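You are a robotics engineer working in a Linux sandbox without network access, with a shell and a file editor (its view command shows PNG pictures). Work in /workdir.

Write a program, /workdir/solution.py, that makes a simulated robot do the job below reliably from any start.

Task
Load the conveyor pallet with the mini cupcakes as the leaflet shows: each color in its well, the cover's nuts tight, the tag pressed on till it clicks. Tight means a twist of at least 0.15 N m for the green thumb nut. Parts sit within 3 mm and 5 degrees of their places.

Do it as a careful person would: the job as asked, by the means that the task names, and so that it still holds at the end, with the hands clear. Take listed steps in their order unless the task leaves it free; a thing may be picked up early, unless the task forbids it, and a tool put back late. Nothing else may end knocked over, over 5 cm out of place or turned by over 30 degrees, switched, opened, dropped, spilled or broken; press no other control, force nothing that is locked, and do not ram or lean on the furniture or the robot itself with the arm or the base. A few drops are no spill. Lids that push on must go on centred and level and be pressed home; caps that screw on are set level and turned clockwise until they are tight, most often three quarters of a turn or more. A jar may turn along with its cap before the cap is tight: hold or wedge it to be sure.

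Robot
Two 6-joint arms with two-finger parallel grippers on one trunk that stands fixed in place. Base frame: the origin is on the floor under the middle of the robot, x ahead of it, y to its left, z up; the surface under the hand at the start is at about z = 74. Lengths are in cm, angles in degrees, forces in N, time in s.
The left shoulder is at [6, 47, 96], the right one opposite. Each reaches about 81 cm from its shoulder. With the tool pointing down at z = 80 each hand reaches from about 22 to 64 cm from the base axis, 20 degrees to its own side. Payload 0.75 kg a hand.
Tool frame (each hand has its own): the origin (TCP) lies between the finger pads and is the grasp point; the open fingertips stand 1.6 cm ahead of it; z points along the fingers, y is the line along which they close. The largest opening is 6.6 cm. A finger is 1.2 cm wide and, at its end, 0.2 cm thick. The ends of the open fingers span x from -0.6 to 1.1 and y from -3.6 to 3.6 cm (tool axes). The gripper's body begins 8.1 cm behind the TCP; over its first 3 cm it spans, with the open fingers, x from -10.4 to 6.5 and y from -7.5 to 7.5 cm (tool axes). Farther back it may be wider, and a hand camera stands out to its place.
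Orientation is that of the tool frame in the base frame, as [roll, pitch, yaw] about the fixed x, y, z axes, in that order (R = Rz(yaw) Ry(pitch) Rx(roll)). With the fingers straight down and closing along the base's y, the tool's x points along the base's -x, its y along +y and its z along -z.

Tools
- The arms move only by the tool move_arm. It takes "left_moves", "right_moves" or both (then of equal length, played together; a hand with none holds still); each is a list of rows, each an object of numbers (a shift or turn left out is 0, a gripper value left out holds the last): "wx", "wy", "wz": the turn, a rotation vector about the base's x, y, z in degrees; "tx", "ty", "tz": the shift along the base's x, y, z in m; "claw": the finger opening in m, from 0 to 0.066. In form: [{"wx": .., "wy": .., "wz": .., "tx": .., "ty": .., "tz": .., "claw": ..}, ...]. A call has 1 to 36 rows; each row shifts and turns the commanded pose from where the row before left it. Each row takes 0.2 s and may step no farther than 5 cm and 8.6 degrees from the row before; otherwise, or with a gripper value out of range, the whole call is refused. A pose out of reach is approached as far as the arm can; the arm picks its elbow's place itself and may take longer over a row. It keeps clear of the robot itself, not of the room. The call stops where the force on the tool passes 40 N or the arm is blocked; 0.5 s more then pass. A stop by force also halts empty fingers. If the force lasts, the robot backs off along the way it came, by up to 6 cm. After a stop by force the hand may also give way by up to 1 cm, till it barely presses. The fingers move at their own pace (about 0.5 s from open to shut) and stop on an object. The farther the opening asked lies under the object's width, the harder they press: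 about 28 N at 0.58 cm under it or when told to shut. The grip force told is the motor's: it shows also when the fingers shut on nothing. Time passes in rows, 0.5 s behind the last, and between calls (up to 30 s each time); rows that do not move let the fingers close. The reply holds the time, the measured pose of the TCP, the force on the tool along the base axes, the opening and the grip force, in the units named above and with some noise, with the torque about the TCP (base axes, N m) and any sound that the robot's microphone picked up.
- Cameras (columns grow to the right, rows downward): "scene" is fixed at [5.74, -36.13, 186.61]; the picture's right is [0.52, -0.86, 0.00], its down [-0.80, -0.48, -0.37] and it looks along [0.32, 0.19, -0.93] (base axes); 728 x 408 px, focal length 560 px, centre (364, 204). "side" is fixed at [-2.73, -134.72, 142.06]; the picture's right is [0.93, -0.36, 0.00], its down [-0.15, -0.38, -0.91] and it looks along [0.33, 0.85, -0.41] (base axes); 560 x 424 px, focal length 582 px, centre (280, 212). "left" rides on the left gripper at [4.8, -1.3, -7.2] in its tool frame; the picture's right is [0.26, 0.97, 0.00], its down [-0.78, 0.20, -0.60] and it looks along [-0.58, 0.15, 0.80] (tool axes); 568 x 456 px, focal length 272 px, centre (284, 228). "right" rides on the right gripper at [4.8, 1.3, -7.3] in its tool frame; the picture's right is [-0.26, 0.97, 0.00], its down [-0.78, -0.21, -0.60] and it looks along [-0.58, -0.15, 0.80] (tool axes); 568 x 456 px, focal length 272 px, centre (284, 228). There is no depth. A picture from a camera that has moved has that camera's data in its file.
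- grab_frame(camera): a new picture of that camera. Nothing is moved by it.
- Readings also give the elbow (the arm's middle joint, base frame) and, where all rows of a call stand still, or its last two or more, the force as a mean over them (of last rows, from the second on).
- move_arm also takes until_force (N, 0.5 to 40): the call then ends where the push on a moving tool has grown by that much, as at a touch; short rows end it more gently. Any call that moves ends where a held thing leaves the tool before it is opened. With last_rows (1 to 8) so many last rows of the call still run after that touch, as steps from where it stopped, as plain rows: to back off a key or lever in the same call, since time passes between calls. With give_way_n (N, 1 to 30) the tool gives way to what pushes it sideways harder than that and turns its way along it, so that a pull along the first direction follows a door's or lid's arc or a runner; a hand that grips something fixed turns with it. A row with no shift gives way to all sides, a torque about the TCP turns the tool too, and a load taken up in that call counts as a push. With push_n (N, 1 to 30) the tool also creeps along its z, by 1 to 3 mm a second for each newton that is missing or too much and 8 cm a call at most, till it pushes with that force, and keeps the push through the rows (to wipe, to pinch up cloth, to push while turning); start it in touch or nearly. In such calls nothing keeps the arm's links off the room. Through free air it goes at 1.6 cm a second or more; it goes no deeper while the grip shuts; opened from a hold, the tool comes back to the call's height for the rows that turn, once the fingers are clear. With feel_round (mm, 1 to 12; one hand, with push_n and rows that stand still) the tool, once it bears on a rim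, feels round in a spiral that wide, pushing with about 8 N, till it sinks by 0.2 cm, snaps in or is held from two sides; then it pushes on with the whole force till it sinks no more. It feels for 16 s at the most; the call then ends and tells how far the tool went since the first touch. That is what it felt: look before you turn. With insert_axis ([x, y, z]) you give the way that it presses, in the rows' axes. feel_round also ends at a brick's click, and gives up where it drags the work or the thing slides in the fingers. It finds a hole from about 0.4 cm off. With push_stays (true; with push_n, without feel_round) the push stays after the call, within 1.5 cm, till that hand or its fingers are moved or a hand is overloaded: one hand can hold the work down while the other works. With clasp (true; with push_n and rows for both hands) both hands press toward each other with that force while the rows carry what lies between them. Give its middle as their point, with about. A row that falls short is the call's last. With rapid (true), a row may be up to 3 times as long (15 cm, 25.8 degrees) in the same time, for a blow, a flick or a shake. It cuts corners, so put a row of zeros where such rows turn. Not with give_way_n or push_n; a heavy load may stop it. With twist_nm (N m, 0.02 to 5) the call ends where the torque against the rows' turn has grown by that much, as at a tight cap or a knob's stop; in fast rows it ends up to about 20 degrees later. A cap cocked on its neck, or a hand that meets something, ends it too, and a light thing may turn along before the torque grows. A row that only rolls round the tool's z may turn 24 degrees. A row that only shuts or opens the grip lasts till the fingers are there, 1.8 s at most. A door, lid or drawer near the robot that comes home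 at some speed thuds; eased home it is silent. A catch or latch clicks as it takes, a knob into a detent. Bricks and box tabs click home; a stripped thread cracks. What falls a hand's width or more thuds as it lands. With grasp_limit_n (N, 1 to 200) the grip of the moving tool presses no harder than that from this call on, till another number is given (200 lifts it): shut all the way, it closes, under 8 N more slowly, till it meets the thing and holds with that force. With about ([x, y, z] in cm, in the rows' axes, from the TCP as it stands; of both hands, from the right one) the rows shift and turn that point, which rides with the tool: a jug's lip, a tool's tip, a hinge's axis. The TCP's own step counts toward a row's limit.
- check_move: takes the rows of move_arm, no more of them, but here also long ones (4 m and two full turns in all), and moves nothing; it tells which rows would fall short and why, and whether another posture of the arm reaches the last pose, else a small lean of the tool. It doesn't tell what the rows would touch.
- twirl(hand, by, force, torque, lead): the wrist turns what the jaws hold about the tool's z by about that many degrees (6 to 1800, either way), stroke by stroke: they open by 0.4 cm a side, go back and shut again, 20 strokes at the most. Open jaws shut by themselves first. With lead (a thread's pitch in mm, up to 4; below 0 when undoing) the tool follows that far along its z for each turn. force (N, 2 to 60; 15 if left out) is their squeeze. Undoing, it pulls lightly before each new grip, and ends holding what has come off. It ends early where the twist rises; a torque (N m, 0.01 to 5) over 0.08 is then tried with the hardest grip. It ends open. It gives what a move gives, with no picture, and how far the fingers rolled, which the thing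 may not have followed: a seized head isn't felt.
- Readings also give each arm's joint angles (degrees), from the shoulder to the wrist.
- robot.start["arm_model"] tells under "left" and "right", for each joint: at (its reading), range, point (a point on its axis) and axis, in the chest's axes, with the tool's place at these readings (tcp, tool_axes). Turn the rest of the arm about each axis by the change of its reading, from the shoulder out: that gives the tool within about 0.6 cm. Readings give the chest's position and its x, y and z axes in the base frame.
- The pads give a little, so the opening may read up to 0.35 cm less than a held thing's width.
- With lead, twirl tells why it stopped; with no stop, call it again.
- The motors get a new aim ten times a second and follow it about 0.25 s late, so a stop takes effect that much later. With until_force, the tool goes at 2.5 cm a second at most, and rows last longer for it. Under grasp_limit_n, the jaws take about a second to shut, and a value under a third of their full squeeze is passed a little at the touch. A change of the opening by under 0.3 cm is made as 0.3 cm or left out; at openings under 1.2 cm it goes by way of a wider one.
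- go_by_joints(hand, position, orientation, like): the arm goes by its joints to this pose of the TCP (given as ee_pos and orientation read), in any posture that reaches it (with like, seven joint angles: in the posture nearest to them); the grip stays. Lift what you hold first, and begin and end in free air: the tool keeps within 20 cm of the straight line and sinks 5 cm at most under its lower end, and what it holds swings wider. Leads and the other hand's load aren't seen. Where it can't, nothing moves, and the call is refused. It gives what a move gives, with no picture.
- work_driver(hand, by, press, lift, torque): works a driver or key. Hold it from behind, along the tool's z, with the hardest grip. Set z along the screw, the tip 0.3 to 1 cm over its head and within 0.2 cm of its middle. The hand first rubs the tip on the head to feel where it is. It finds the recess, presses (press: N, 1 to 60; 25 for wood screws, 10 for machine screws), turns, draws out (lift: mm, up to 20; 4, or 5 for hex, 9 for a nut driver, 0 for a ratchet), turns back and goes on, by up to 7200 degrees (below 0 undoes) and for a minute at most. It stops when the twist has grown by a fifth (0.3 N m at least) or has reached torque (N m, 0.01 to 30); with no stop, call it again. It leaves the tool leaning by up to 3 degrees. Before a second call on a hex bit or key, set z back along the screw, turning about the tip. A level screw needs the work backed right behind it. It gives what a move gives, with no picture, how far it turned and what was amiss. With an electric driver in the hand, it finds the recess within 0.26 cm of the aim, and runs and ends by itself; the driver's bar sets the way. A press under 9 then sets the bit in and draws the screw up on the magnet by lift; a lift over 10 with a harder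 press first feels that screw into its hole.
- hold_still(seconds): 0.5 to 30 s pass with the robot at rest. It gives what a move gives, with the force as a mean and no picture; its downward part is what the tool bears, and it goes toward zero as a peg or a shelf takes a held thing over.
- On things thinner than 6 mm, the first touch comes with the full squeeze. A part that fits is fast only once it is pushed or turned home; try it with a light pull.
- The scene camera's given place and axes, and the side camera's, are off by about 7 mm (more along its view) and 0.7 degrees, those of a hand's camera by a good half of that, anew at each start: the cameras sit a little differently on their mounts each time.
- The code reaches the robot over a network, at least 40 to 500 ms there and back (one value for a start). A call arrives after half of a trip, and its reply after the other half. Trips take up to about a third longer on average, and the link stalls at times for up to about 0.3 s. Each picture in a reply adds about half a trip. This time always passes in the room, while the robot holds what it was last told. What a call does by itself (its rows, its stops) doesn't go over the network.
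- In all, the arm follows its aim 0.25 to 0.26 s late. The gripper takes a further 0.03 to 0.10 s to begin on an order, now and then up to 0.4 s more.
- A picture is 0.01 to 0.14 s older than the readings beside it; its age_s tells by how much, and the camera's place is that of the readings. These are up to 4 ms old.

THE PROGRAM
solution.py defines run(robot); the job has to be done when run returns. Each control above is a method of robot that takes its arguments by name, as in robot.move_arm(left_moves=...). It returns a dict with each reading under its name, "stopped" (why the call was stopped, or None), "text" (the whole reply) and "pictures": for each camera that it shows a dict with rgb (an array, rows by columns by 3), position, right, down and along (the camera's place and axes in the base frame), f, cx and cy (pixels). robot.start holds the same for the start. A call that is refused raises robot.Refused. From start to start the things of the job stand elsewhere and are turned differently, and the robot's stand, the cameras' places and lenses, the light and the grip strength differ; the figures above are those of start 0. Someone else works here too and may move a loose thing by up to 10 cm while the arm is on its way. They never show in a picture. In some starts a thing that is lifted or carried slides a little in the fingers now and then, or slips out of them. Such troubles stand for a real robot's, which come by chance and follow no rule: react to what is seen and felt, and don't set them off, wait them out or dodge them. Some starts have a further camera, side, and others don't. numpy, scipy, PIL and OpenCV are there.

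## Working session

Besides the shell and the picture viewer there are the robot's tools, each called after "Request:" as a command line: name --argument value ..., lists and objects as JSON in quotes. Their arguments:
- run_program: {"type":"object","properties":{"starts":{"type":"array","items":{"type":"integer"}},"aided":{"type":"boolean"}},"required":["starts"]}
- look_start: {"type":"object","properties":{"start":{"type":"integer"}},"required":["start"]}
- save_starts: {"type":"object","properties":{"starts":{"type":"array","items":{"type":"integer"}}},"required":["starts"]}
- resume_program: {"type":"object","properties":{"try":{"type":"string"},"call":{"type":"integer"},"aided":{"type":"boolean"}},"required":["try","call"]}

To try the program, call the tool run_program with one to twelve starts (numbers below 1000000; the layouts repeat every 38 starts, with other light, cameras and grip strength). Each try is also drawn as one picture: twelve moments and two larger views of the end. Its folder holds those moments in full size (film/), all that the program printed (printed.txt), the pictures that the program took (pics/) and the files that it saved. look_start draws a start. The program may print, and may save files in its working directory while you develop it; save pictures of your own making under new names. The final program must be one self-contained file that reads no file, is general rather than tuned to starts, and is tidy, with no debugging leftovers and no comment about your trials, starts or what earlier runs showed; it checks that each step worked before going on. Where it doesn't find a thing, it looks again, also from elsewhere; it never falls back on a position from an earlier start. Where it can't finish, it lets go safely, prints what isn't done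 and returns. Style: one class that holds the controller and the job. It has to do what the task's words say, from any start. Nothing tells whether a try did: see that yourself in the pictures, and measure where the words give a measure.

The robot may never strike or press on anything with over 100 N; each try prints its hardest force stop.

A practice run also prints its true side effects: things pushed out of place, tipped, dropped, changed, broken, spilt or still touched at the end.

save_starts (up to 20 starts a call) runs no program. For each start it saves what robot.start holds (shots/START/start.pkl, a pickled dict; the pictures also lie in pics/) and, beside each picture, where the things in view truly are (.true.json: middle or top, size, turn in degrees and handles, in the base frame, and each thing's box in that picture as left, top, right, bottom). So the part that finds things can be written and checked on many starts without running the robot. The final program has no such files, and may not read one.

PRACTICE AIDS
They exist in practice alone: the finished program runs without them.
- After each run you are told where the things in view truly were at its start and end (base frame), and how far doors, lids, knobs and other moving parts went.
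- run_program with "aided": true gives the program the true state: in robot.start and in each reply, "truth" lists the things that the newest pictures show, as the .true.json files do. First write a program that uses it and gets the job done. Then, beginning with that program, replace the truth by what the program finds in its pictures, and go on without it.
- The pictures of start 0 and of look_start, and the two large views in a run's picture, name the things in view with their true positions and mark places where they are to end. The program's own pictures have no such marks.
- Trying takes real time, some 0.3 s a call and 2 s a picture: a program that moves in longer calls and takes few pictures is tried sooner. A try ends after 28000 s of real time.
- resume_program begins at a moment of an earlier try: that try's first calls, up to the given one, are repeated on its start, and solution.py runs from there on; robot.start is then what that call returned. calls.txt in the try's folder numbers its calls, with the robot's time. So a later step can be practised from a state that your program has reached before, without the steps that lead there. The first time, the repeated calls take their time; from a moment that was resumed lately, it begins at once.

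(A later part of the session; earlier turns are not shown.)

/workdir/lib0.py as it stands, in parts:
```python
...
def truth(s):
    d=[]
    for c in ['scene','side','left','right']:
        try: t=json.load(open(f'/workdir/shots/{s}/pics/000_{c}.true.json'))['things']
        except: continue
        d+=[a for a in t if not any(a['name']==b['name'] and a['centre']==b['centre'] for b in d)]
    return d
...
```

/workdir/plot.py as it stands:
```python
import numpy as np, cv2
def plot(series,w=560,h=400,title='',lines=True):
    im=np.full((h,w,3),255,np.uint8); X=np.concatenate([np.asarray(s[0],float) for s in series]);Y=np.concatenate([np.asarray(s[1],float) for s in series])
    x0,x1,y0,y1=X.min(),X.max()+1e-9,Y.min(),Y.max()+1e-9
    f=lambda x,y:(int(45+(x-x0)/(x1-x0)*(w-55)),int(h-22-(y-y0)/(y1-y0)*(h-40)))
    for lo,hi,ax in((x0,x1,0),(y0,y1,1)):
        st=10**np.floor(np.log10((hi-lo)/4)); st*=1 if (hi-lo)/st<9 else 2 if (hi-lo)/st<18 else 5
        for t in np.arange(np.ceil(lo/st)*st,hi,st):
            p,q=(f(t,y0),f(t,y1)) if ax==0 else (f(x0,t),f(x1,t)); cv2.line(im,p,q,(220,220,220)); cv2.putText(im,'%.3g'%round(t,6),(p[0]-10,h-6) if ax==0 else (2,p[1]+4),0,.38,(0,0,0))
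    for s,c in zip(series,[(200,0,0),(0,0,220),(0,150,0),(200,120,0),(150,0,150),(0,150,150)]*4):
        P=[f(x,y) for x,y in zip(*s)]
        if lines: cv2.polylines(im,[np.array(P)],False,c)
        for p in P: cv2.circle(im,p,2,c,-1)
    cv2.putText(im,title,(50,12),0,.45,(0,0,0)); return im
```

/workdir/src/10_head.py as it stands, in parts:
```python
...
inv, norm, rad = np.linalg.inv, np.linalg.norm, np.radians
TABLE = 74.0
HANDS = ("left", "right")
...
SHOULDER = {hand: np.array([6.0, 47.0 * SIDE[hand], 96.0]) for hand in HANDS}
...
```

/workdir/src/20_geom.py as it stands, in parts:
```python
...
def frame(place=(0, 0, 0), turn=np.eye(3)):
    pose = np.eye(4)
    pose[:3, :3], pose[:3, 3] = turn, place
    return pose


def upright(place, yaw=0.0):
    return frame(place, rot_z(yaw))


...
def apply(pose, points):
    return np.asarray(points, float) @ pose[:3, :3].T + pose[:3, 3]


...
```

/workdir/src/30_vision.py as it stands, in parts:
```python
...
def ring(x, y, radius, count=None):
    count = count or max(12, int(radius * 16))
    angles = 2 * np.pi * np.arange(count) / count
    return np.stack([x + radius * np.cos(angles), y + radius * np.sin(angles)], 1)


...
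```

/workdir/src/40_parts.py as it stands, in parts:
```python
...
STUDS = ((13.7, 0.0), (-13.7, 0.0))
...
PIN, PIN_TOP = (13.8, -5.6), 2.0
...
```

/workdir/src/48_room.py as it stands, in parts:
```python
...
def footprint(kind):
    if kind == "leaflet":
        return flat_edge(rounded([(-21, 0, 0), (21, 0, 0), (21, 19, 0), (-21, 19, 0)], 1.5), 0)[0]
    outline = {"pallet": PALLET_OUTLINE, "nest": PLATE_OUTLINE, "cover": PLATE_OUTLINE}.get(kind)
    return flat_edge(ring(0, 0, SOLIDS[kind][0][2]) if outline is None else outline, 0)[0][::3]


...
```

```bash
cd /workdir && cat src/50_core.py; echo ------; cat exp_base.py
```

```text
# ---------------------------------------------------------------- the controller and the job

class PalletLoader:
    """Keeps one estimate of the arms' errors and of where all things are, and does the job with it."""

    def __init__(self, robot):
        self.robot, self.reply = robot, robot.start
        self.state, self.doubt = np.zeros(0), np.zeros((0, 0))
        self.arms, self.cameras = {}, {}
        for hand in HANDS:
            joints = read_joints(hand, robot.start)
            tool = forward(hand, joints)[0]
            errors = self.add_state(rad(np.r_[DRIFT, [2.0] * 6, 0, 0.1, 0.15, 0.6, 0.6, 0, 0, 0, 0, 0.3, 0.3, 0]))
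            self.arms[hand] = SimpleNamespace(joints=joints, command=tool, errors=errors, lag=np.zeros(6), parked=False)
            self.cameras[hand] = self.add_thing("camera", inv(tool) @ self.camera_pose(robot.start["pictures"][hand]),
                                                np.r_[0.3, 0.3, 0.5, rad([0.5] * 3)], hand)
        for name in set(robot.start["pictures"]) - set(HANDS):
            self.cameras[name] = self.add_thing("camera", self.camera_pose(robot.start["pictures"][name]),
                                                np.r_[0.7, 0.7, 1.2, rad([0.8] * 3)])
        self.parts = [self.add_thing(kind, None, np.zeros(6), colour=colour) for kind, colour in PARTS]
        self.nest, self.pallet, self.leaflet, self.cover, self.tag = self.parts[:5]
        self.table = self.taken_from = None

    # ------------------------------------------------------------ the estimate

    @staticmethod
    def camera_pose(picture):
        axes = np.stack([picture["right"], picture["down"], picture["along"]], 1)
        return frame(picture["position"], Rotation.from_matrix(axes).as_matrix())

    @property
    def things(self):
        """The parts whose places are known."""
        return [part for part in self.parts if part.base is not None]

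    def add_state(self, spread):
        at = slice(len(self.state), len(self.state) + len(spread))
        self.state, self.doubt = np.pad(self.state, (0, len(spread))), np.pad(self.doubt, (0, len(spread)))
        self.doubt[at, at] = np.diag(np.square(spread))
        return at

    def add_thing(self, kind, base, spread, parent=None, colour=None):
        return SimpleNamespace(at=self.add_state(spread), kind=kind, colour=colour, parent=parent, base=base)

    def joint_errors(self, hand, joints):
        """How a joint's true angle hangs on the arm's errors: drift, offset, sag and play."""
        torques = gravity_torques(hand, joints)
        return np.hstack([np.eye(6), np.eye(6), np.diag(torques), np.diag(np.tanh(torques / 0.05))])

    def locate(self, what):
        """The pose of a hand's tool or of a thing, and its twist for each number of the state."""
        slope = np.zeros((6, len(self.state)))
        if what is None:
            return np.eye(4), slope
        if isinstance(what, str):
            arm = self.arms[what]
            errors = self.joint_errors(what, arm.joints)
            pose, axes, points = forward(what, arm.joints + errors @ self.state[arm.errors])
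            slope[:, arm.errors] = np.vstack([np.cross(points, axes).T, axes.T]) @ errors
            return pose, slope
        pose, slope = self.locate(what.parent)
        pose = pose @ what.base @ nudge(self.state[what.at])
        slope[:, what.at] = twists(pose)
        return pose, slope

    def pose(self, what):
        return self.locate(what)[0]

    def relation(self, thing, other):
        """The thing's pose in the other's axes, and its step in its own axes for each number of the state."""
        (pose, slope), (other_pose, other_slope) = self.locate(thing), self.locate(other)
        return inv(other_pose) @ pose, inv(twists(pose)) @ (slope - other_slope)

    def attach(self, thing, parent, spread, base=None):
        """From now on the thing rides with the parent: where it is, or anew at the given base."""
        change = np.eye(len(self.state))
        thing.base, change[thing.at] = self.relation(thing, parent) if base is None else (base, 0)
        self.doubt = change @ self.doubt @ change.T
        thing.parent = parent
        self.state[thing.at] = 0
        self.loosen(thing, spread)

    def loosen(self, thing, spread):
        self.doubt[thing.at, thing.at] += np.diag(np.square(spread))

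    def take_readings(self, reply):
        self.reply = reply
        for hand, arm in self.arms.items():
            joints = read_joints(hand, reply)
            kept = np.exp(-norm(joints - arm.joints) / rad(40))
            arm.joints = joints
            drift = slice(arm.errors.start, arm.errors.start + 6)
            self.state[drift] *= kept
            self.doubt[drift] *= kept
            self.doubt[:, drift] *= kept
            self.doubt[drift, drift] += (1 - kept ** 2) * np.diag(rad(DRIFT) ** 2)
        return reply

    def opening(self, hand):
        return self.reply[hand + "_grip_width"]

    # ------------------------------------------------------------ looking

    def grab(self, camera):
        return self.robot.grab_frame(camera=camera)["pictures"][camera]

    def look(self, camera, things, picture=None):
        """Corrects the estimate by one picture. Gives the fit of each thing, None where it isn't seen."""
        picture = picture or self.grab(camera)
        return [self.observe(camera, picture, thing) for thing in things]

    def blind_spots(self, camera, picture):
        if camera in HANDS:
            return finger_mask(picture, self.relation(self.cameras[camera], camera)[0], self.opening(camera))
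        return np.zeros(picture["rgb"].shape[:2], np.uint8)

    def observe(self, camera, picture, thing):
        lens = self.cameras[camera]
        mask, eye_pose = self.blind_spots(camera, picture), self.pose(lens)
        others = [(SOLIDS[other.kind], inv(self.pose(other))) for other in self.things
                  if other is not thing and other.kind != "cover"]

        def hidden(points, pixels, pose):
            starts = apply(eye_pose @ pose, points)
            rays = eye_pose[:3, 3] - starts
            rays = starts[:, None] + rays[:, None] / norm(rays, axis=1)[:, None, None] * np.geomspace(0.5, 12, 24)[:, None]
            blocked = mask[tuple(pixels.round().astype(int).T[::-1])] > 0
            for solids, into in others:
                blocked |= (distance_to(solids, apply(into, rays)) < 0.1).any(1)
            return blocked

        pose, slope = self.relation(thing, lens)
        carry = inv(twists(pose))
        noise = carry @ np.diag(np.r_[[0.01] * 3, rad([0.03] * 3)] ** 2) @ carry.T
        doubt = slope @ self.doubt @ slope.T + noise
        fit = fit_edges(picture, thing, pose, doubt, hidden)
        if fit and (fit.part < 0.8 or fit.surprise > 20):
            slack = SLACK_HELD if thing.parent in HANDS else SLACK_RESTING
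            moved = fit_edges(picture, thing, pose, doubt + np.diag(slack ** 2), hidden)
            if moved and moved.part > max(0.7, fit.part + (0.1 if fit.surprise < 20 else -0.02)) and moved.surprise < 20:
                self.loosen(thing, slack)
                fit = moved
        self.last_fit = fit
        if fit is None or fit.part < 0.6 or fit.surprise > 25:
            return None
        before = self.state.copy()
        for _ in range(3):
            pose, slope = self.relation(thing, lens)
            spread = slope @ self.doubt @ slope.T + noise
            gain = self.doubt @ slope.T @ inv(np.eye(6) + fit.info @ spread)
            self.state = before + gain @ (fit.pull - fit.info @ (own_step(fit.pose, pose) + slope @ (before - self.state)))
        self.doubt -= gain @ fit.info @ slope @ self.doubt
        self.doubt = (self.doubt + self.doubt.T) / 2
        return fit

    # ------------------------------------------------------------ moving

    def joints_for(self, hand, pose):
        """The joint readings at which the tool truly has this pose."""
        joints = inverse(hand, pose)
        return joints - self.joint_errors(hand, joints) @ self.state[self.arms[hand].errors]

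    def play(self, rows, **options):
        """Plays rows for one hand or both. A stop ends the step that is under way."""
        for first in range(0, max(map(len, rows.values())), 36):
            moves = {hand + "_moves": own[first:first + 36] for hand, own in rows.items()}
            reply = self.take_readings(self.robot.move_arm(**moves, **options))
            if reply["stopped"]:
                for hand in rows:
                    self.arms[hand].command = forward(hand, self.arms[hand].joints)[0]
                raise RuntimeError(reply["stopped"])
        return reply

    def lead(self, hand, joints, way):
        """How far the command has to be ahead of each joint, for its sag and for its friction on the given way."""
        torques = gravity_torques(hand, joints)
        return self.arms[hand].lag - SAG * torques + way * (FRICTION + LOAD_FRICTION * np.abs(torques))

    def follow(self, paths, free=False, **options):
        """Moves each hand along its path. A joint's command leads it by its friction and lets it rest at the end;
        in free air the lead is corrected by where the joint ends."""
        steps, ends = {}, {}
        for hand, poses in paths.items():
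            arm = self.arms[hand]
            aim, way, commands = arm.joints.copy(), np.zeros(6), []
            shift = arm.joints - self.joints_for(hand, self.pose(hand))
            for pose in poses:
                joints = self.joints_for(hand, pose) + shift
                due = np.abs(joints - aim) > rad(0.03)
                way[due], aim[due] = np.sign(joints - aim)[due], joints[due]
                commands.append(aim + self.lead(hand, aim, way))
            commands += [commands[-1]] * 2 + [aim + self.lead(hand, aim, 0.0)]
            commands = [arm.command] + [forward(hand, joints)[0] for joints in commands]
            steps[hand] = np.array([pose_error(*pair) for pair in zip(commands[1:], commands)])
            arm.command, arm.parked, ends[hand] = commands[-1], False, (aim, np.abs(way))
        counts = np.ceil(np.max([np.maximum(norm(own[:, :3], axis=1) / 4.9, norm(own[:, 3:], axis=1) / rad(8.5))
                                 for own in steps.values()], 0).clip(1)).astype(int)
        reply = self.play({hand: [row_of(step) for step in np.repeat(own / counts[:, None], counts, 0)]
                           for hand, own in steps.items()}, **options)
        for hand, (aim, moved) in ends.items():
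            self.arms[hand].lag += 0.35 * free * moved * (aim - self.arms[hand].joints)
        return reply

    def move(self, hand, *goals, step=3.0, free=True, **options):
        poses = [self.pose(hand)]
        for goal in goals:
            poses += path_between(hand, poses[-1], goal, step)
        return self.follow({hand: poses[1:]}, free, **options)

    def settle(self, hand, goal, within, tries=3):
        for _ in range(tries):
            error = pose_error(goal, self.pose(hand))
            if norm(error[:3]) < within and norm(error[3:]) < within / 12:
                break
            self.move(hand, goal, step=1.0)

    def resume_control(self, hand):
        """In free air, gives the arm an outright command for where it is, so that later rows add to a known one."""
        arm = self.arms[hand]
        arm.command = forward(hand, arm.joints + self.lead(hand, arm.joints, 0.0))[0]
        self.take_readings(self.robot.go_by_joints(
            hand=hand, position=arm.command[:3, 3].tolist(), like=list(self.reply[hand + "_joint angles"]),
            orientation=Rotation.from_matrix(arm.command[:3, :3]).as_euler("xyz", degrees=True).tolist()))

    def grip(self, hand, width, **options):
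        return self.play({hand: [{"claw": width / 100}]}, **options)

    def held_by(self, hand):
        return next((thing for thing in self.things if thing.parent == hand), None)

    def obstacles(self, *without, shift=(0, 0, 0)):
        """The things that stand about, the pallet and its load as they would after sliding by the shift."""
        return [(thing.kind, frame(np.multiply(shift, self.pallet in (thing, thing.parent))) @ self.pose(thing))
                for thing in self.things if thing.parent not in HANDS and thing not in without]

    def travel(self, hand, goal):
        """Goes to the goal, up, over and down, as low as is clear of everything."""
        start, held = self.pose(hand), self.held_by(hand)
        points, obstacles = hand_points(self.opening(hand)), self.obstacles()
        if held:
            points = np.vstack([points, apply(self.relation(held, hand)[0], footprint(held.kind))])
        for height in np.arange(min(start[2, 3], goal[2, 3]), 112, 1.5):
            over = [raised(pose, max(0, height - pose[2, 3])) for pose in (start, goal)]
            if gaps(over[:1] + path_between(hand, *over, 2.0), points, obstacles).min() > 1.5:
                stops = [pose for pose, end in zip(over, (start, goal)) if pose[2, 3] > end[2, 3]]
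                return self.move(hand, *stops, goal, step=2.5 if held else 4.0)
        raise RuntimeError(f"the {hand} hand has no clear way")

    def park(self, *hands):
        """Takes the hands back over the robot's own stand, out of the cameras' and each other's way."""
        for hand in hands:
            if not self.arms[hand].parked:
                self.travel(hand, PARKED[hand])
                self.arms[hand].parked = True

    def viewpoint(self, hand, target, distance, least_lean=0, roll=0):
        """A free pose from which the hand's camera has the target so far away, clear of the fingers; or None."""
        ray = self.relation(self.cameras[hand], hand)[0] @ [*(distance * np.array([0, -0.4, 0.92])), 1]
        for lean in range(least_lean, 66, 4):
            for swing in (0, -25, 25, -50, 50):
                turn = tool_pose((0, 0, 0), bearing(hand, target) + rad(swing), rad(lean))[:3, :3] @ rot_z(rad(roll))
                pose = frame(target - turn @ ray[:3], turn)
                if reachable(hand, pose, 0.3) and gaps([pose], hand_points(OPEN), self.obstacles()).min() > 3:
                    return pose
        return None

    def inspect(self, hand, target, distance, things, least_lean=0, roll=0):
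        pose = self.viewpoint(hand, target, distance, least_lean, roll)
        if pose is None:
            return [None] * len(things)
        self.travel(hand, pose)
        return self.look(hand, things)
------

import pickle
np.set_printoptions(suppress=True,precision=2,linewidth=200)
KIND={'conveyor pallet':'pallet','nest plate':'nest','clear cover':'cover','green thumb nut':'nut','orange tag':'tag'}
class Lab(PalletLoader):
    def __init__(s,robot):
        s.log=[]; s.lags=[]; s.tag=''; s.out=open('log.txt','w'); s.truth=robot.start.get('truth')
        super().__init__(robot)
    def from_truth(s,spread=.1):
        for t in s.robot.start['truth']:
            k=KIND.get(t['name'],'cupcake' if 'mini' in t['name'] else None)
            if k: s.things.append(s.add_thing(k,upright([*t['centre'][:2],TABLE],rad(t['yaw'])),[spread,spread,.005,1e-4,1e-4,rad(1) if k in('pallet','nest','cover') else 1e-3],colour=t['name'].split()[0]))
    def all(s,k): return [t for t in s.things if t.kind==k]
    def say(s,*a): print(*a,file=s.out,flush=True)
    def grab(s,c):
        r=s.robot.grab_frame(camera=c); p=r['pictures'][c]; s.truth=r.get('truth')
        s.log.append(dict(cam=c,tag=s.tag,pic=p,reply={k:v for k,v in s.reply.items() if k!='pictures'},truth=r.get('truth'),
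            eye=s.pose(s.cameras[c]),tools={h:s.pose(h) for h in HANDS},things=[(t.kind,t.colour,s.pose(t)) for t in s.things]))
        return p
    def observe(s,c,p,t):
        f=super().observe(c,p,t); l=s.last_fit
        s.say('   see',c,t.kind,'ok ' if f else 'BAD',*(('part %.2f len %d surprise %.1f rms %.2f bias %.2f'%(l.part,l.length,l.surprise,np.std(l.miss[l.good]) if l.good.any() else 0,l.bias),) if l else ()))
        if s.log and s.log[-1]['pic'] is p:
            s.log[-1].setdefault('fits',[]).append((t.kind,f is not None,l and (l.edge.pixels,l.good,l.miss)))
            s.log[-1].update(eye=s.pose(s.cameras[c]),tools={h:s.pose(h) for h in HANDS},things=[(t.kind,t.colour,s.pose(t)) for t in s.things])
        return f
    def move(s,h,*g,**k):
        r=super().move(h,*g,**k); e=pose_error(g[-1],s.pose(h)); a=s.arms[h]; s.lags.append((k,s.lag_data))
        s.say('t%.0f'%r['clock'],s.tag,'move',h,g[-1][:3,3],'err',e[:3],np.degrees(e[3:]),'c',np.degrees(a.lag),'F',r[h+'_ft_force'],r['stopped'] or '')
        return r
    def save(s): pickle.dump(s.lags,open('lags.pkl','wb')); pickle.dump((s.log,{k:v for k,v in s.robot.start.items()}),open('log.pkl','wb'))
    def view(s,h,target,dist,heading,lean,roll=0,row=100):
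        "tool pose from which the target stands at that distance in the upper middle of the picture"
        R=tool_pose([0,0,0],heading,lean)@frame(turn=rot_z(roll)); mount=s.relation(s.cameras[h],h)[0]
        ray=np.array([0,(row-228)/272,1]); ray/=norm(ray)
        return frame(np.asarray(target)-apply(R@mount,ray*dist),R[:3,:3])
    def view_at(s,h,target,dist,lean=0,roll=0,low=86,row=100,heading=None):
        for ln in np.arange(lean,70,3):
            G=s.view(h,target,dist,bearing(h,target) if heading is None else heading,rad(ln),rad(roll),row)
            if reachable(h,G,.3) and G[2,3]>low: return G
    def start(s):
        s.park={h:tool_pose([24,45*SIDE[h],100],0) for h in HANDS}
        for h in HANDS: s.resume_control(h); s.move(h,raised(s.pose(h),2),s.park[h])
    def calibrate(s,h):
        pal=s.all('pallet')[0]; P=s.pose(pal); s.tag='cal'
        near=min([apply(P,[x,-2,1]) for x in (-9,9)],key=lambda e:norm(e-SHOULDER[h]))
        for d,ln,ro in [(34,15,0),(27,10,65),(27,10,-65),(27,35,0),(22,-5,0)]:
            G=s.view_at(h,near,d,ln,ro)
            if G is not None: s.move(h,G); s.look(h,[pal])
            else: s.say('skip',d,ln,ro)
    def home(s,h): s.move(h,raised(s.pose(h),max(0,92-s.pose(h)[2,3])),s.park[h])
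    def true(s,name):
        return [(t['centre'],t['yaw'],t['tilt']) for t in s.truth or [] if name in t['name']]
    def rel(s,a,b):
        M,S=s.relation(a,b); sd=np.sqrt(np.diag(S@s.doubt@S.T))
        return '%s %s sd %s %s'%(M[:3,3],np.degrees(rot_vector(M)),sd[:3],np.degrees(sd[3:]))
    def pick(s,h,t,local,opening,width,back=(12,6),lift=6,**o):
        "local: tool pose in the thing's frame"
        s.tag='pick '+t.kind; G=lambda:s.pose(t)@local
        s.move(h,raised(s.pose(h),max(0,90-s.pose(h)[2,3])),G()@frame([0,0,-back[0]])); s.grip(h,opening); s.look(h,[t])
        for b in back[1:]: s.move(h,G()@frame([0,0,-b])); s.look(h,[t])
        s.move(h,G(),step=1.5); s.settle(h,G(),.1,3); s.look(h,[t]); s.say('rel before',s.rel(t,h))
        r=s.grip(h,width,**o); s.say('grip',r[h+'_grip_width'],r[h+'_grasp_force'],r['text'][:0])
        s.attach(t,h,[.15,.15,.05,.02,.02,.03]); s.look(h,[t]); s.say('rel shut',s.rel(t,h))
        s.move(h,raised(s.pose(h),lift),step=1.5); s.loosen(t,[.05,.05,.05,.02,.02,.02]); s.look(h,[t]); s.say('rel up',s.rel(t,h),s.true(t.kind))
    def carry_pose(s,h,t,target): return target@inv(s.relation(t,h)[0])
    def txt(s,r,h): s.say('TEXT',' | '.join(l for l in r['text'].split('\n') if not any(k in l for k in (HANDS[h=='left']+'_','chest','elbow','joint'))))
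    def plate_on(s,h,part,local_of,z0,opening):
        pal=s.all('pallet')[0]; o=HANDS[h=='left']; seat=lambda:s.pose(pal)@frame([0,0,z0]); best=None
        for ln in range(0,45,5):
            for a in local_of[1]:
                local=tool_pose([0,0,local_of[0]],a,rad(ln))@frame([-.3,0,0])
                for f in (0,np.pi):
                    A=s.pose(part)@local; B=seat()@upright([0,0,0],f)@local
                    c=abs(wrap(yaw_of(B@frame(turn=DOWN))-bearing(h,B[:3,3])))+ln*.1
                    if all(reachable(h,M,.6) for M in (A,raised(A,8),B,raised(B,6))) and (best is None or c<best[0]): best=(c,local,f,ln,a)
        c,local,f,ln,a=best; s.say('grasp',ln,a,f)
        s.pick(h,part,local,opening,0,lift=11)
        top=STUD_TOP-z0
        goal=lambda z,dx=0,dy=0,da=0:s.carry_pose(h,part,seat()@upright([dx,dy,z],f+rad(da)))
        s.tag='carry'; s.move(h,goal(8)); s.look(h,[part,pal])
        s.move(h,goal(top+.8),step=1.5); s.look(h,[part,pal])
        ear=min([apply(s.pose(pal),[x,y,3.8]) for x,y in STUDS],key=lambda e:norm(e-SHOULDER[o]))
        s.move(o,s.view_at(o,ear,19,25,low=82,row=130))
        def see(): s.loosen(part,[.03,.03,.03,.005,.005,.005]); s.look(h,[part,pal]); s.look(o,[pal,part])
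        see(); s.tag='fit'
        for k in range(5):
            s.move(h,goal(top+.35),step=1); s.settle(h,goal(top+.35),.07,3); see(); s.say('ABOVE',s.rel(part,pal))
            w=[goal(top-.3)]+[goal(top-.35-.02*i,r*np.cos(i*np.pi/4),r*np.sin(i*np.pi/4),3*r*np.sin(i*np.pi/2.7)) for i in range(20) for r in [.16*min(1,(i+1)/6,(20-i)/4)]]+[goal(top-.8)]
            s.move(h,*w,step=.5,free=False); see(); s.say('BELOW',s.rel(part,pal),s.true(part.kind))
            M=s.relation(part,pal)[0]
            if max(apply(M,[x,y,0])[2] for x,y in STUDS)<STUD_TOP-.4: break
        s.move(h,goal(-.3),step=.5,free=False); see(); s.say('DOWN',s.rel(part,pal),s.true(part.kind))
        s.grip(h,opening); s.attach(part,pal,[.1,.1,.1,.02,.02,.01]); s.look(o,[pal,part]); s.move(h,raised(s.pose(h),8)); s.look(h,[pal,part]); s.say('END',s.rel(part,pal),s.true(part.kind))
        s.home(o); s.home(h)
```

View /workdir/start0/pics/000_scene.png

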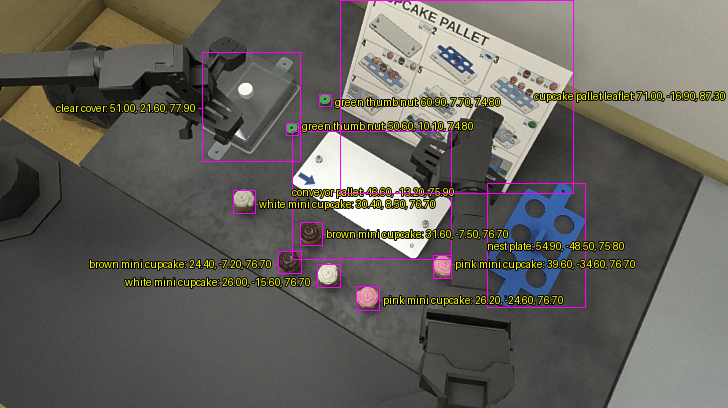

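```bash
cd /workdir && cat e5.py e6.py e7.py; cat tools.py lib0.py c5.py; ls runs; ls runs/014*; cat runs/014*/log.txt | tail -50
```

```text
def run(robot):
    s=Lab(robot); s.from_truth(.1)
    def txt(r): s.say('TEXT',' | '.join(l for l in r['text'].split('\n') if not any(k in l for k in ('left_','chest','elbow','joint'))))
    try:
        s.start(); pal=s.all('pallet')[0]; s.tag='scene'; s.look('scene',[pal])
        h='right'; s.calibrate(h)
        nut=min(s.all('nut'),key=lambda t:norm(s.pose(t)[:3,3]-SHOULDER[h])); tag=s.all('tag')[0]
        def local(t,z): return inv(upright([0,0,0],yaw_of(s.pose(t))))@tool_pose([0,0,z],bearing(h,s.pose(t)[:3,3]))@frame([-.3,0,0])
        def over(t,x,y,z,hd):
            M=tool_pose([0,0,0],hd); return frame(apply(s.pose(pal),[x,y,z])-apply(M,s.relation(t,h)[0][:3,3]),M[:3,:3])
        s.pick(h,nut,local(nut,1.75),4.4,0,lift=8)
        G=lambda z,dx=0,dy=0:over(nut,13.7+dx,dy,z,np.pi/2)
        s.tag='nut'; s.move(h,G(9)); s.look(h,[pal,nut]); s.move(h,G(4.2),step=1.5); s.look(h,[pal,nut]); s.settle(h,G(4.2),.05,4); s.look(h,[pal,nut]); s.say('ABOVE',s.rel(nut,pal))
        s.move(h,G(3.0),step=.4,free=False); s.loosen(nut,[.1,.1,.1,.02,.02,.01]); s.look(h,[pal,nut]); s.say('BELOW',s.rel(nut,pal),s.true('nut'))
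        for k in range(6):
            r=s.take_readings(robot.twirl(hand=h,by=360,lead=1.0,force=15,torque=.2)); txt(r); s.grab(h); s.say('TW',s.pose(h)[:3,3],s.true('nut'))
            if 'tight' in r['text'] or r['stopped']: break
        s.attach(nut,pal,[.1,.1,.1,.01,.01,.01])
        s.arms[h].command=forward(h,s.arms[h].joints+s.lead(h,s.arms[h].joints,0.))[0]
        s.move(h,raised(s.pose(h),8)); s.resume_control(h); s.look(h,[pal,nut]); s.say('NUT',s.rel(nut,pal),s.true('nut'))
        s.pick(h,tag,local(tag,1.9),4.2,0,lift=8)
        G=lambda z,dx=0,dy=0:over(tag,PIN[0]+dx,PIN[1]+dy,z,rad(45))
        s.tag='tag'; s.move(h,G(8)); s.look(h,[pal,tag]); s.move(h,G(2.4),step=1.5); s.look(h,[pal,tag]); s.settle(h,G(2.4),.05,4); s.look(h,[pal,tag]); s.say('ABOVE',s.rel(tag,pal))
        for z in (1.4,.8,0,-1,-2,-3):
            r=s.move(h,G(z),step=.4,free=False); txt(r); s.loosen(tag,[.1,.1,.1,.02,.02,.01]); s.look(h,[pal,tag]); s.say('BELOW',z,s.rel(tag,pal),s.true('tag'))
            if 'click' in r['text']: break
        s.move(h,G(1.),step=.4,free=False); s.grip(h,4.2); s.attach(tag,pal,[.1,.1,.1,.01,.01,.01]); s.move(h,raised(s.pose(h),8)); s.look(h,[pal,tag]); s.say('TAG',s.rel(tag,pal),s.true('tag'))
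    finally: s.save()

def run(robot):
    s=Lab(robot); s.from_truth(.1)
    try:
        s.start(); pal=s.all('pallet')[0]; nest=s.all('nest')[0]; cover=s.all('cover')[0]; s.tag='scene'; s.look('scene',[pal,nest])
        s.calibrate('left'); s.home('left'); s.calibrate('right')
        s.plate_on('right',nest,(2.75,(0,np.pi)),2.0,3.5)
        s.plate_on('left',cover,(8.0,rad(np.arange(0,360,15))),2.45,5.5)
        h='left'; nut=min(s.all('nut'),key=lambda t:norm(s.pose(t)[:3,3]-SHOULDER[h]))
        def local(t,z): return inv(upright([0,0,0],yaw_of(s.pose(t))))@tool_pose([0,0,z],bearing(h,s.pose(t)[:3,3]))@frame([-.3,0,0])
        def over(t,x,y,z,hd):
            M=tool_pose([0,0,0],hd); return frame(apply(s.pose(pal),[x,y,z])-apply(M,s.relation(t,h)[0][:3,3]),M[:3,:3])
        s.pick(h,nut,local(nut,1.9),4.4,0,lift=12)
        hd=yaw_of(s.pose(pal)); G=lambda z:over(nut,-13.7,0,z,hd)
        s.tag='nut'; s.move(h,G(11)); s.look(h,[pal,nut]); s.move(h,G(4.2),step=1.5); s.look(h,[pal,nut]); s.settle(h,G(4.2),.05,4); s.look(h,[pal,nut]); s.say('ABOVE',s.rel(nut,pal))
        s.move(h,G(3.3),step=.4,free=False); s.loosen(nut,[.1,.1,.1,.02,.02,.01]); s.look(h,[pal,nut]); s.say('BELOW',s.rel(nut,pal),s.true('nut'))
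        def roll(a,**o): r=s.send(h,[s.arms[h].command@frame(turn=rot_z(rad(a)))],**o); return r
        def st(r): return 't%.0f j6 %.1f M %s F %s w %.2f %s %s'%(r['clock'],np.degrees(s.arms[h].joints[5]),r[h+'_moment'],r[h+'_ft_force'],r[h+'_grip_width'],s.pose(h)[:3,3],r['stopped'] or r.get('heard',''))
        s.say('ROLL',st(roll(10))); s.grip(h,3.3)
        for sg in (1,-1):
            for k in range(9):
                r=roll(5*sg); s.say('ROLL',sg,st(r))
                if abs(r[h+'_moment'][2])>.2: break
            s.grab(h); roll(-5*sg*(k+1)-(10 if sg>0 else 0))
        s.say('ROLL',st(roll(-15)))
        for k in range(130):
            s.grip(h,0,grasp_limit_n=10); r=roll(30); 
            if k%6==0: s.grab(h)
            s.say('TW',k,st(r),s.true('nut')[[t is nut for t in s.all("nut")].index(True)] if k%6==0 else '')
            if abs(r[h+'_moment'][2])>.15: break
            s.grip(h,3.3); roll(-30)
        s.grab(h); s.say(s.true('nut'))
        for F in (10,15,25):
            s.grip(h,3.3); roll(-30); s.grip(h,0,grasp_limit_n=F)
            for k in range(10): r=roll(3); s.say('TI',F,st(r))
            s.grab(h); s.say(s.true('nut'))
        s.grip(h,3.3); s.move(h,raised(s.pose(h),8))
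    finally: s.save()

def run(robot):
    s=Lab(robot)
    try:
        s.park={h:tool_pose([1,19.5*SIDE[h],100],rad(-100)*SIDE[h]) for h in HANDS}
        for h in HANDS: s.resume_control(h); s.move(h,raised(s.pose(h),3),tool_pose([30,30*SIDE[h],102],rad(-35)*SIDE[h]),s.park[h],step=4.5)
        for c in s.cameras: s.grab(c)
    finally: s.save()
import glob,pickle,sys
exec(''.join(open(f).read() for f in sorted(glob.glob('/workdir/src/*.py'))))
from an import grid
from scipy import ndimage as ndi
from plot import plot
np.set_printoptions(suppress=True,precision=2,linewidth=200)
def rlog(run): return pickle.load(open(glob.glob(f'/workdir/runs/{run}')[0]+'/log.pkl','rb'))
def views_of(log,kind,tag=None,k=0):
    out=[]
    for e in log:
        if e['cam'] in HANDS and (tag is None or e['tag']==tag):
            P=[p for kk,c,p in e['things'] if kk==kind][k]
            out.append((e['pic'],inv(e['eye'])@P,finger_mask(e['pic'],inv(e['tools'][e['cam']])@e['eye'],e['reply'][e['cam']+'_grip_width'])))
    return out
def ticks(im,x0,x1,y0,y1,res,txt=''):
    st=.5 if x1-x0<7 else 1
    for x in np.arange(np.ceil(x0/st)*st,x1,st): X=int((x-x0)*res); cv2.line(im,(X,0),(X,6),(255,0,0)); cv2.putText(im,'%g'%x,(X-10,16),0,.33,(255,0,0))
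    for y in np.arange(np.ceil(y0/st)*st,y1,st): Y=int((y1-y)*res); cv2.line(im,(0,Y),(6,Y),(255,0,0)); cv2.putText(im,'%g'%y,(8,Y+3),0,.33,(255,0,0))
    cv2.putText(im,txt,(40,im.shape[0]-5),0,.4,(255,255,0)); return im
def stack(views,z,x0,x1,y0,y1,res,maxd=35,grad=False,gain=1,plane='xy'):
    u,v=np.meshgrid(x0+(np.arange(int((x1-x0)*res))+.5)/res,y1-(np.arange(int((y1-y0)*res))+.5)/res)
    X=np.stack({'xy':[u,v,0*u+z],'xz':[u,0*u+z,v],'yz':[0*u+z,u,v]}[plane],-1); acc=0;W=1e-6
    for p,M,mask in views:
        C=apply(M,X); q=project(p,C); w=(sample(np.pad(1-mask[1:-1,1:-1],1).astype(np.float32),q)>.99)&(norm(C,axis=-1)<maxd)&(C[...,2]>1)
        im=cv2.remap(p['rgb'],*np.moveaxis(q.astype(np.float32),-1,0),cv2.INTER_CUBIC).astype(np.float32)
        if grad:
            g=np.sqrt(im.mean(2)+10); g=np.hypot(ndi.gaussian_filter(g,1.5,order=(0,1)),ndi.gaussian_filter(g,1.5,order=(1,0))); im=np.repeat((g*res/grad).clip(0,1)[...,None]*400,3,2)
        acc=acc+im*w[...,None];W=W+w[...,None]
    return ticks((gain*acc/W).clip(0,255).astype(np.uint8).copy(),x0,x1,y0,y1,res,'%s %g'%(plane,z))
def overlay(e,S=1,gamma=.7,label=''):
    im=cv2.resize((255*(e['pic']['rgb']/255.)**gamma).astype(np.uint8),None,fx=S,fy=S,interpolation=cv2.INTER_CUBIC)
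    for kind,ok,f in e.get('fits',[]):
        if f:
            for u,g in zip(f[0],f[1]): cv2.circle(im,tuple(int(round(x*4)) for x in (u+.5)*S-.5),4,((0,255,0) if ok else (255,255,0)) if g else (255,0,0),-1,shift=2)
    cv2.putText(im,label+' '+e['tag']+' '+e['cam'],(4,im.shape[0]-6),0,.45,(255,255,0))
    return im
import numpy as np, json, pickle, cv2
def load(s): return pickle.load(open(f'/workdir/shots/{s}/start.pkl','rb'))
def truth(s):
    d=[]
    for c in ['scene','side','left','right']:
        try: t=json.load(open(f'/workdir/shots/{s}/pics/000_{c}.true.json'))['things']
        except: continue
        d+=[a for a in t if not any(a['name']==b['name'] and a['centre']==b['centre'] for b in d)]
    return d
def proj(p,P):
    P=np.asarray(P,float)-p['position']
    z=P@p['along']
    return np.stack([p['cx']+p['f']*(P@p['right'])/z,p['cy']+p['f']*(P@p['down'])/z],-1)
def rect(p,o,ex,ey,w,h,res):
    u,v=np.meshgrid((np.arange(int(w*res))+.5)/res,(np.arange(int(h*res))+.5)/res)
    P=np.asarray(o)+u[...,None]*np.asarray(ex)+v[...,None]*np.asarray(ey)
    q=proj(p,P).astype(np.float32)
    return cv2.remap(p['rgb'],q[...,0]-.5,q[...,1]-.5,cv2.INTER_CUBIC)
from tools import *
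from lib0 import truth,load
import time
NS=SimpleNamespace
NAME={'nest':'nest','pallet':'conveyor','leaflet':'leaflet','cover':'cover'}
def test(p,T,label,eye=None,mask=None):
    eye=PalletLoader.camera_pose(p) if eye is None else eye; mask=np.zeros(p['rgb'].shape[:2],np.uint8) if mask is None else mask; out=label; t0=time.time()
    for k in NAME:
        P=find_by_outline(p,eye,mask,NS(kind=k,colour=None)); t=[t for t in T if NAME[k] in t['name']]
        if P is None: out+=' %s NONE'%k; continue
        cover_up(mask,p,inv(eye)@P,SOLIDS[k]); c=apply(P,[0,9.65*(k=='leaflet'),0])
        out+=' %s %.2f'%(k[0],find_by_outline.score)+(' (%.1f,%d)'%(norm(c[:2]-t[0]['centre'][:2]),np.degrees(wrap(yaw_of(P)-rad(t[0]['yaw']),2*np.pi if k=='pallet' else np.pi))) if t else ' (?)')
    for k,c in [('cupcake','pink'),('cupcake','white'),('cupcake','brown'),('nut','green'),('tag','orange')]:
        ps=find_by_colour(p,eye,mask,NS(kind=k,colour=c)); t=np.array([t['centre'][:2] for t in T if c in t['name']])
        out+=' |'+c[0]+' '+' '.join('%.2f%s'%(s,'' if norm(t-q[:2],axis=1).min()<4 else 'X') for q,s in zip(ps,find_by_colour.scores))
    print(out,'%.1fs'%(time.time()-t0))
if __name__=='__main__':
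    for s in range(12):
        log,st=rlog(f'015_start{s}'); test([e for e in log if e['cam']=='scene'][0]['pic'],truth(s),str(s))
003_start2
004_start0
005_start0
005_start11
005_start4
006_start7
007_start0
007_start4
008_start0
008_start7
009_start0
009_start5
010_start0
011_start24
011_start9
012_start24
012_start7
013_start9
014_start24
015_start0
015_start1
015_start10
015_start11
015_start2
015_start3
015_start4
015_start5
015_start6
015_start7
015_start8
015_start9
calls.txt
film
film.png
lags.pkl
log.pkl
log.txt
pics
printed.txt
solution.py
TW 64 t626 j6 58.8 M [0.04, -0.01, 0.11] F [-0.8, -1.5, 2.7] w 2.65 [46.21  9.86 79.48]  
TW 65 t632 j6 58.8 M [0.04, -0.04, 0.13] F [2.1, -4.3, 3.7] w 2.69 [46.19  9.8  79.48]  
TW 66 t637 j6 58.9 M [0.08, 0.02, 0.09] F [3.5, -4.6, 3.1] w 2.72 [46.19  9.81 79.46]  ([46.3, 10.2, 77.9], -48.0, 0)
TW 67 t642 j6 59.1 M [-0.04, -0.09, 0.11] F [-2.5, 0.7, 2.3] w 2.58 [46.18  9.77 79.43]  
TW 68 t648 j6 59.1 M [-0.01, -0.07, 0.07] F [-2.1, -0.4, 2.2] w 2.65 [46.21  9.86 79.39]  
TW 69 t654 j6 59.0 M [-0.04, -0.06, 0.1] F [-0.5, -2.2, 1.9] w 2.69 [46.19  9.84 79.4 ]  
TW 70 t659 j6 59.0 M [0.07, 0.05, 0.11] F [-1.4, -0.8, 1.8] w 2.62 [46.12  9.66 79.45]  
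TW 71 t665 j6 59.0 M [-0.09, -0.1, 0.1] F [-2.2, 0.5, 2.3] w 2.58 [46.19  9.81 79.44]  
TW 72 t670 j6 59.0 M [-0.04, -0.08, 0.1] F [-1.0, -1.6, 3.1] w 2.69 [46.22  9.94 79.41]  ([46.3, 10.2, 77.8], 155.0, 0)
TW 73 t676 j6 58.8 M [0.04, -0.02, 0.11] F [-0.5, -1.8, 3.7] w 2.72 [46.2   9.83 79.52]  
TW 74 t682 j6 59.3 M [-0.09, 0.03, 0.12] F [-1.4, 0.1, 2.5] w 2.65 [46.12  9.59 79.5 ]  
TW 75 t687 j6 58.9 M [0.03, 0.0, 0.1] F [1.4, -3.4, 5.1] w 2.58 [46.23  9.91 79.54]  
TW 76 t693 j6 59.0 M [-0.04, 0.01, 0.08] F [-1.8, -0.6, 2.8] w 2.69 [46.18  9.81 79.47]  
TW 77 t698 j6 59.2 M [-0.02, -0.06, 0.12] F [-5.6, 2.9, 2.0] w 2.72 [46.18  9.86 79.47]  
TW 78 t704 j6 59.1 M [0.11, 0.12, 0.16] F [1.1, -3.1, 1.8] w 2.58 [46.18  9.83 79.43]  ([46.2, 10.2, 77.8], 3.0, 0)
[([53.2, 15.8, 74.8], -107.0, 0), ([46.2, 10.2, 77.8], 3.0, 0)]
TI 10 t710 j6 31.9 M [0.01, 0.17, 0.14] F [-1.5, 0.9, 0.4] w 2.65 [46.38  9.89 79.47] 
TI 10 t711 j6 34.4 M [-0.08, 0.08, 0.19] F [-0.4, -0.2, 1.8] w 2.65 [46.38  9.89 79.47] 
TI 10 t712 j6 37.7 M [-0.09, 0.01, 0.21] F [0.0, -1.3, 0.5] w 2.65 [46.35  9.88 79.47] 
TI 10 t712 j6 40.5 M [-0.08, -0.05, 0.23] F [-4.5, 2.5, 0.4] w 2.65 [46.31  9.86 79.47] 
TI 10 t713 j6 43.8 M [-0.04, -0.01, 0.25] F [-4.2, 3.2, 0.3] w 2.69 [46.29  9.82 79.46] 
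TI 10 t714 j6 46.7 M [-0.15, -0.03, 0.29] F [-4.3, 3.2, -0.8] w 2.69 [46.27  9.79 79.46] 
TI 10 t715 j6 49.6 M [0.01, 0.07, 0.22] F [-1.0, -1.7, 0.6] w 2.69 [46.24  9.74 79.46] 
TI 10 t716 j6 52.5 M [-0.01, -0.04, 0.22] F [-4.6, 1.9, 0.2] w 2.69 [46.21  9.72 79.46] 
TI 10 t717 j6 55.6 M [0.08, 0.04, 0.19] F [-0.4, -1.6, 1.7] w 2.72 [46.17  9.68 79.46] 
TI 10 t718 j6 58.8 M [-0.06, 0.0, 0.2] F [-1.9, -1.1, 1.6] w 2.72 [46.13  9.62 79.44] 
[([53.2, 15.8, 74.8], -107.0, 0), ([46.2, 10.2, 77.8], -11.0, 0)]
TI 15 t723 j6 32.1 M [-0.1, -0.06, 0.09] F [-7.2, 7.2, -0.1] w 2.62 [46.37  9.91 79.46] 
TI 15 t724 j6 35.0 M [0.06, 0.14, 0.11] F [0.3, -1.3, 0.5] w 2.58 [46.38  9.85 79.46] 
TI 15 t725 j6 37.9 M [-0.13, -0.08, 0.21] F [-6.9, 6.1, -0.1] w 2.58 [46.34  9.86 79.46] 
TI 15 t726 j6 40.7 M [-0.1, -0.02, 0.28] F [-5.1, 2.2, 0.3] w 2.58 [46.34  9.85 79.47] 
TI 15 t726 j6 43.4 M [-0.06, -0.08, 0.26] F [-4.6, 3.6, 0.8] w 2.58 [46.32  9.84 79.47] 
TI 15 t727 j6 46.6 M [-0.13, -0.05, 0.39] F [-5.3, 3.1, 1.0] w 2.58 [46.29  9.83 79.47] 
TI 15 t728 j6 49.4 M [0.11, 0.09, 0.32] F [-2.1, 0.2, -0.2] w 2.58 [46.26  9.82 79.46] 
TI 15 t729 j6 52.3 M [-0.04, -0.08, 0.37] F [-1.0, -1.6, 1.4] w 2.58 [46.24  9.81 79.46] 
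TI 15 t730 j6 55.6 M [-0.06, -0.07, 0.32] F [-5.2, 2.3, 0.6] w 2.62 [46.2   9.77 79.47] 
TI 15 t731 j6 58.3 M [-0.11, -0.07, 0.32] F [-5.3, 2.0, 0.5] w 2.65 [46.16  9.74 79.46] 
[([53.2, 15.8, 74.8], -107.0, 0), ([46.2, 10.2, 77.8], -25.0, 0)]
TI 25 t736 j6 31.4 M [-0.07, -0.11, 0.3] F [-3.9, 3.4, -0.1] w 2.69 [46.39  9.83 79.43] 
TI 25 t737 j6 34.5 M [0.11, 0.14, 0.29] F [4.7, -6.1, 1.4] w 2.69 [46.38  9.78 79.43] 
TI 25 t738 j6 37.5 M [-0.01, -0.09, 0.26] F [-4.5, 2.2, -0.1] w 2.65 [46.34  9.81 79.43] 
TI 25 t739 j6 40.8 M [0.09, 0.17, 0.26] F [5.4, -5.9, 1.0] w 2.65 [46.32  9.74 79.41] 
TI 25 t740 j6 44.0 M [-0.04, -0.08, 0.13] F [-7.2, 6.1, 0.3] w 2.62 [46.28  9.79 79.42] 
TI 25 t740 j6 46.8 M [0.04, 0.14, 0.13] F [-0.5, -2.0, 0.7] w 2.58 [46.27  9.76 79.42] 
TI 25 t741 j6 49.6 M [0.0, 0.06, 0.22] F [-1.7, -1.5, 1.0] w 2.58 [46.22  9.74 79.42] 
TI 25 t742 j6 52.3 M [0.04, -0.04, 0.33] F [-4.0, 2.6, -0.8] w 2.55 [46.21  9.73 79.42] 
TI 25 t743 j6 55.4 M [-0.01, -0.02, 0.33] F [-4.8, 1.8, 0.3] w 2.55 [46.18  9.71 79.42] 
TI 25 t744 j6 58.0 M [0.02, -0.04, 0.39] F [-1.2, -1.5, 0.9] w 2.58 [46.16  9.67 79.42] 
[([53.2, 15.8, 74.8], -107.0, 0), ([46.2, 10.2, 77.8], -28.0, 0)]
t748 nut move left [46.33  9.85 87.43] err [ 0.08 -0.11  0.19] [-0.34 -0.34 -0.12] c [-0.1  -0.05  0.12 -0.07 -0.12 -0.13] F [-6.0, 7.3, -2.9] 
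```

```bash
cd /workdir && cat > d1.py <<'E'
from tools import *
from lib0 import truth
KIND={'conveyor pallet':'pallet','nest plate':'nest','clear cover':'cover','green thumb nut':'nut','orange tag':'tag'}
def layout(s):
    out=[]
    for t in truth(s):
        k=KIND.get(t['name'],'cupcake' if 'mini' in t['name'] else 'leaflet' if 'leaflet' in t['name'] else None)
        P=upright([*t['centre'][:2],TABLE],rad(t['yaw']))
        if k=='leaflet': P=P@frame([0,-9.65,0])
        if k: out.append((k,t['name'].split()[0] if k in('cupcake','nut','tag') else None,P))
    return out
COL={'pink':(255,130,170),'white':(255,255,255),'brown':(150,90,50),'green':(0,220,0),'orange':(255,150,0),'pallet':(200,200,200),'nest':(60,120,255),'cover':(0,255,255),'leaflet':(255,255,0)}
def draw(L,label='',S=2.6):
    im=np.zeros((int(75*S),int(130*S),3),np.uint8)+40
    px=lambda p:np.round(np.c_[(55-p[:,1])*S,(88-p[:,0])*S]).astype(np.int32)
    for h in HANDS:
        for r in (57.5,67.5): cv2.polylines(im,[px(ring(*SHOULDER[h][:2],r))],True,(90,90,90) if r<60 else (65,65,65))
    for k,c,P in L:
        cv2.polylines(im,[px(apply(P,footprint(k)))],True,COL[c or k])
        if k=='pallet':
            for x,y in STUDS+(PIN,): cv2.circle(im,tuple(px(apply(P,[[x,y,0]]))[0].tolist()),1,(255,0,0),-1)
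    cv2.putText(im,label,(3,12),0,.45,(255,255,0)); im[0]=0; im[:,0]=0
    return im
def sheet(ims,n,f):
    while len(ims)%n: ims.append(0*ims[0])
    cv2.imwrite(f,np.vstack([np.hstack(ims[i:i+n]) for i in range(0,len(ims),n)])[...,::-1])
if __name__=='__main__':
    sheet([draw(layout(s),str(s)) for s in range(38)],5,'v/lay.png')
    for s in range(38):
        L=layout(s)
        if len([k for k,_,_ in L if k!='leaflet'])!=12: print(s,[c or k for k,c,_ in L])
E
python3 d1.py
```

```text
(no output)
```

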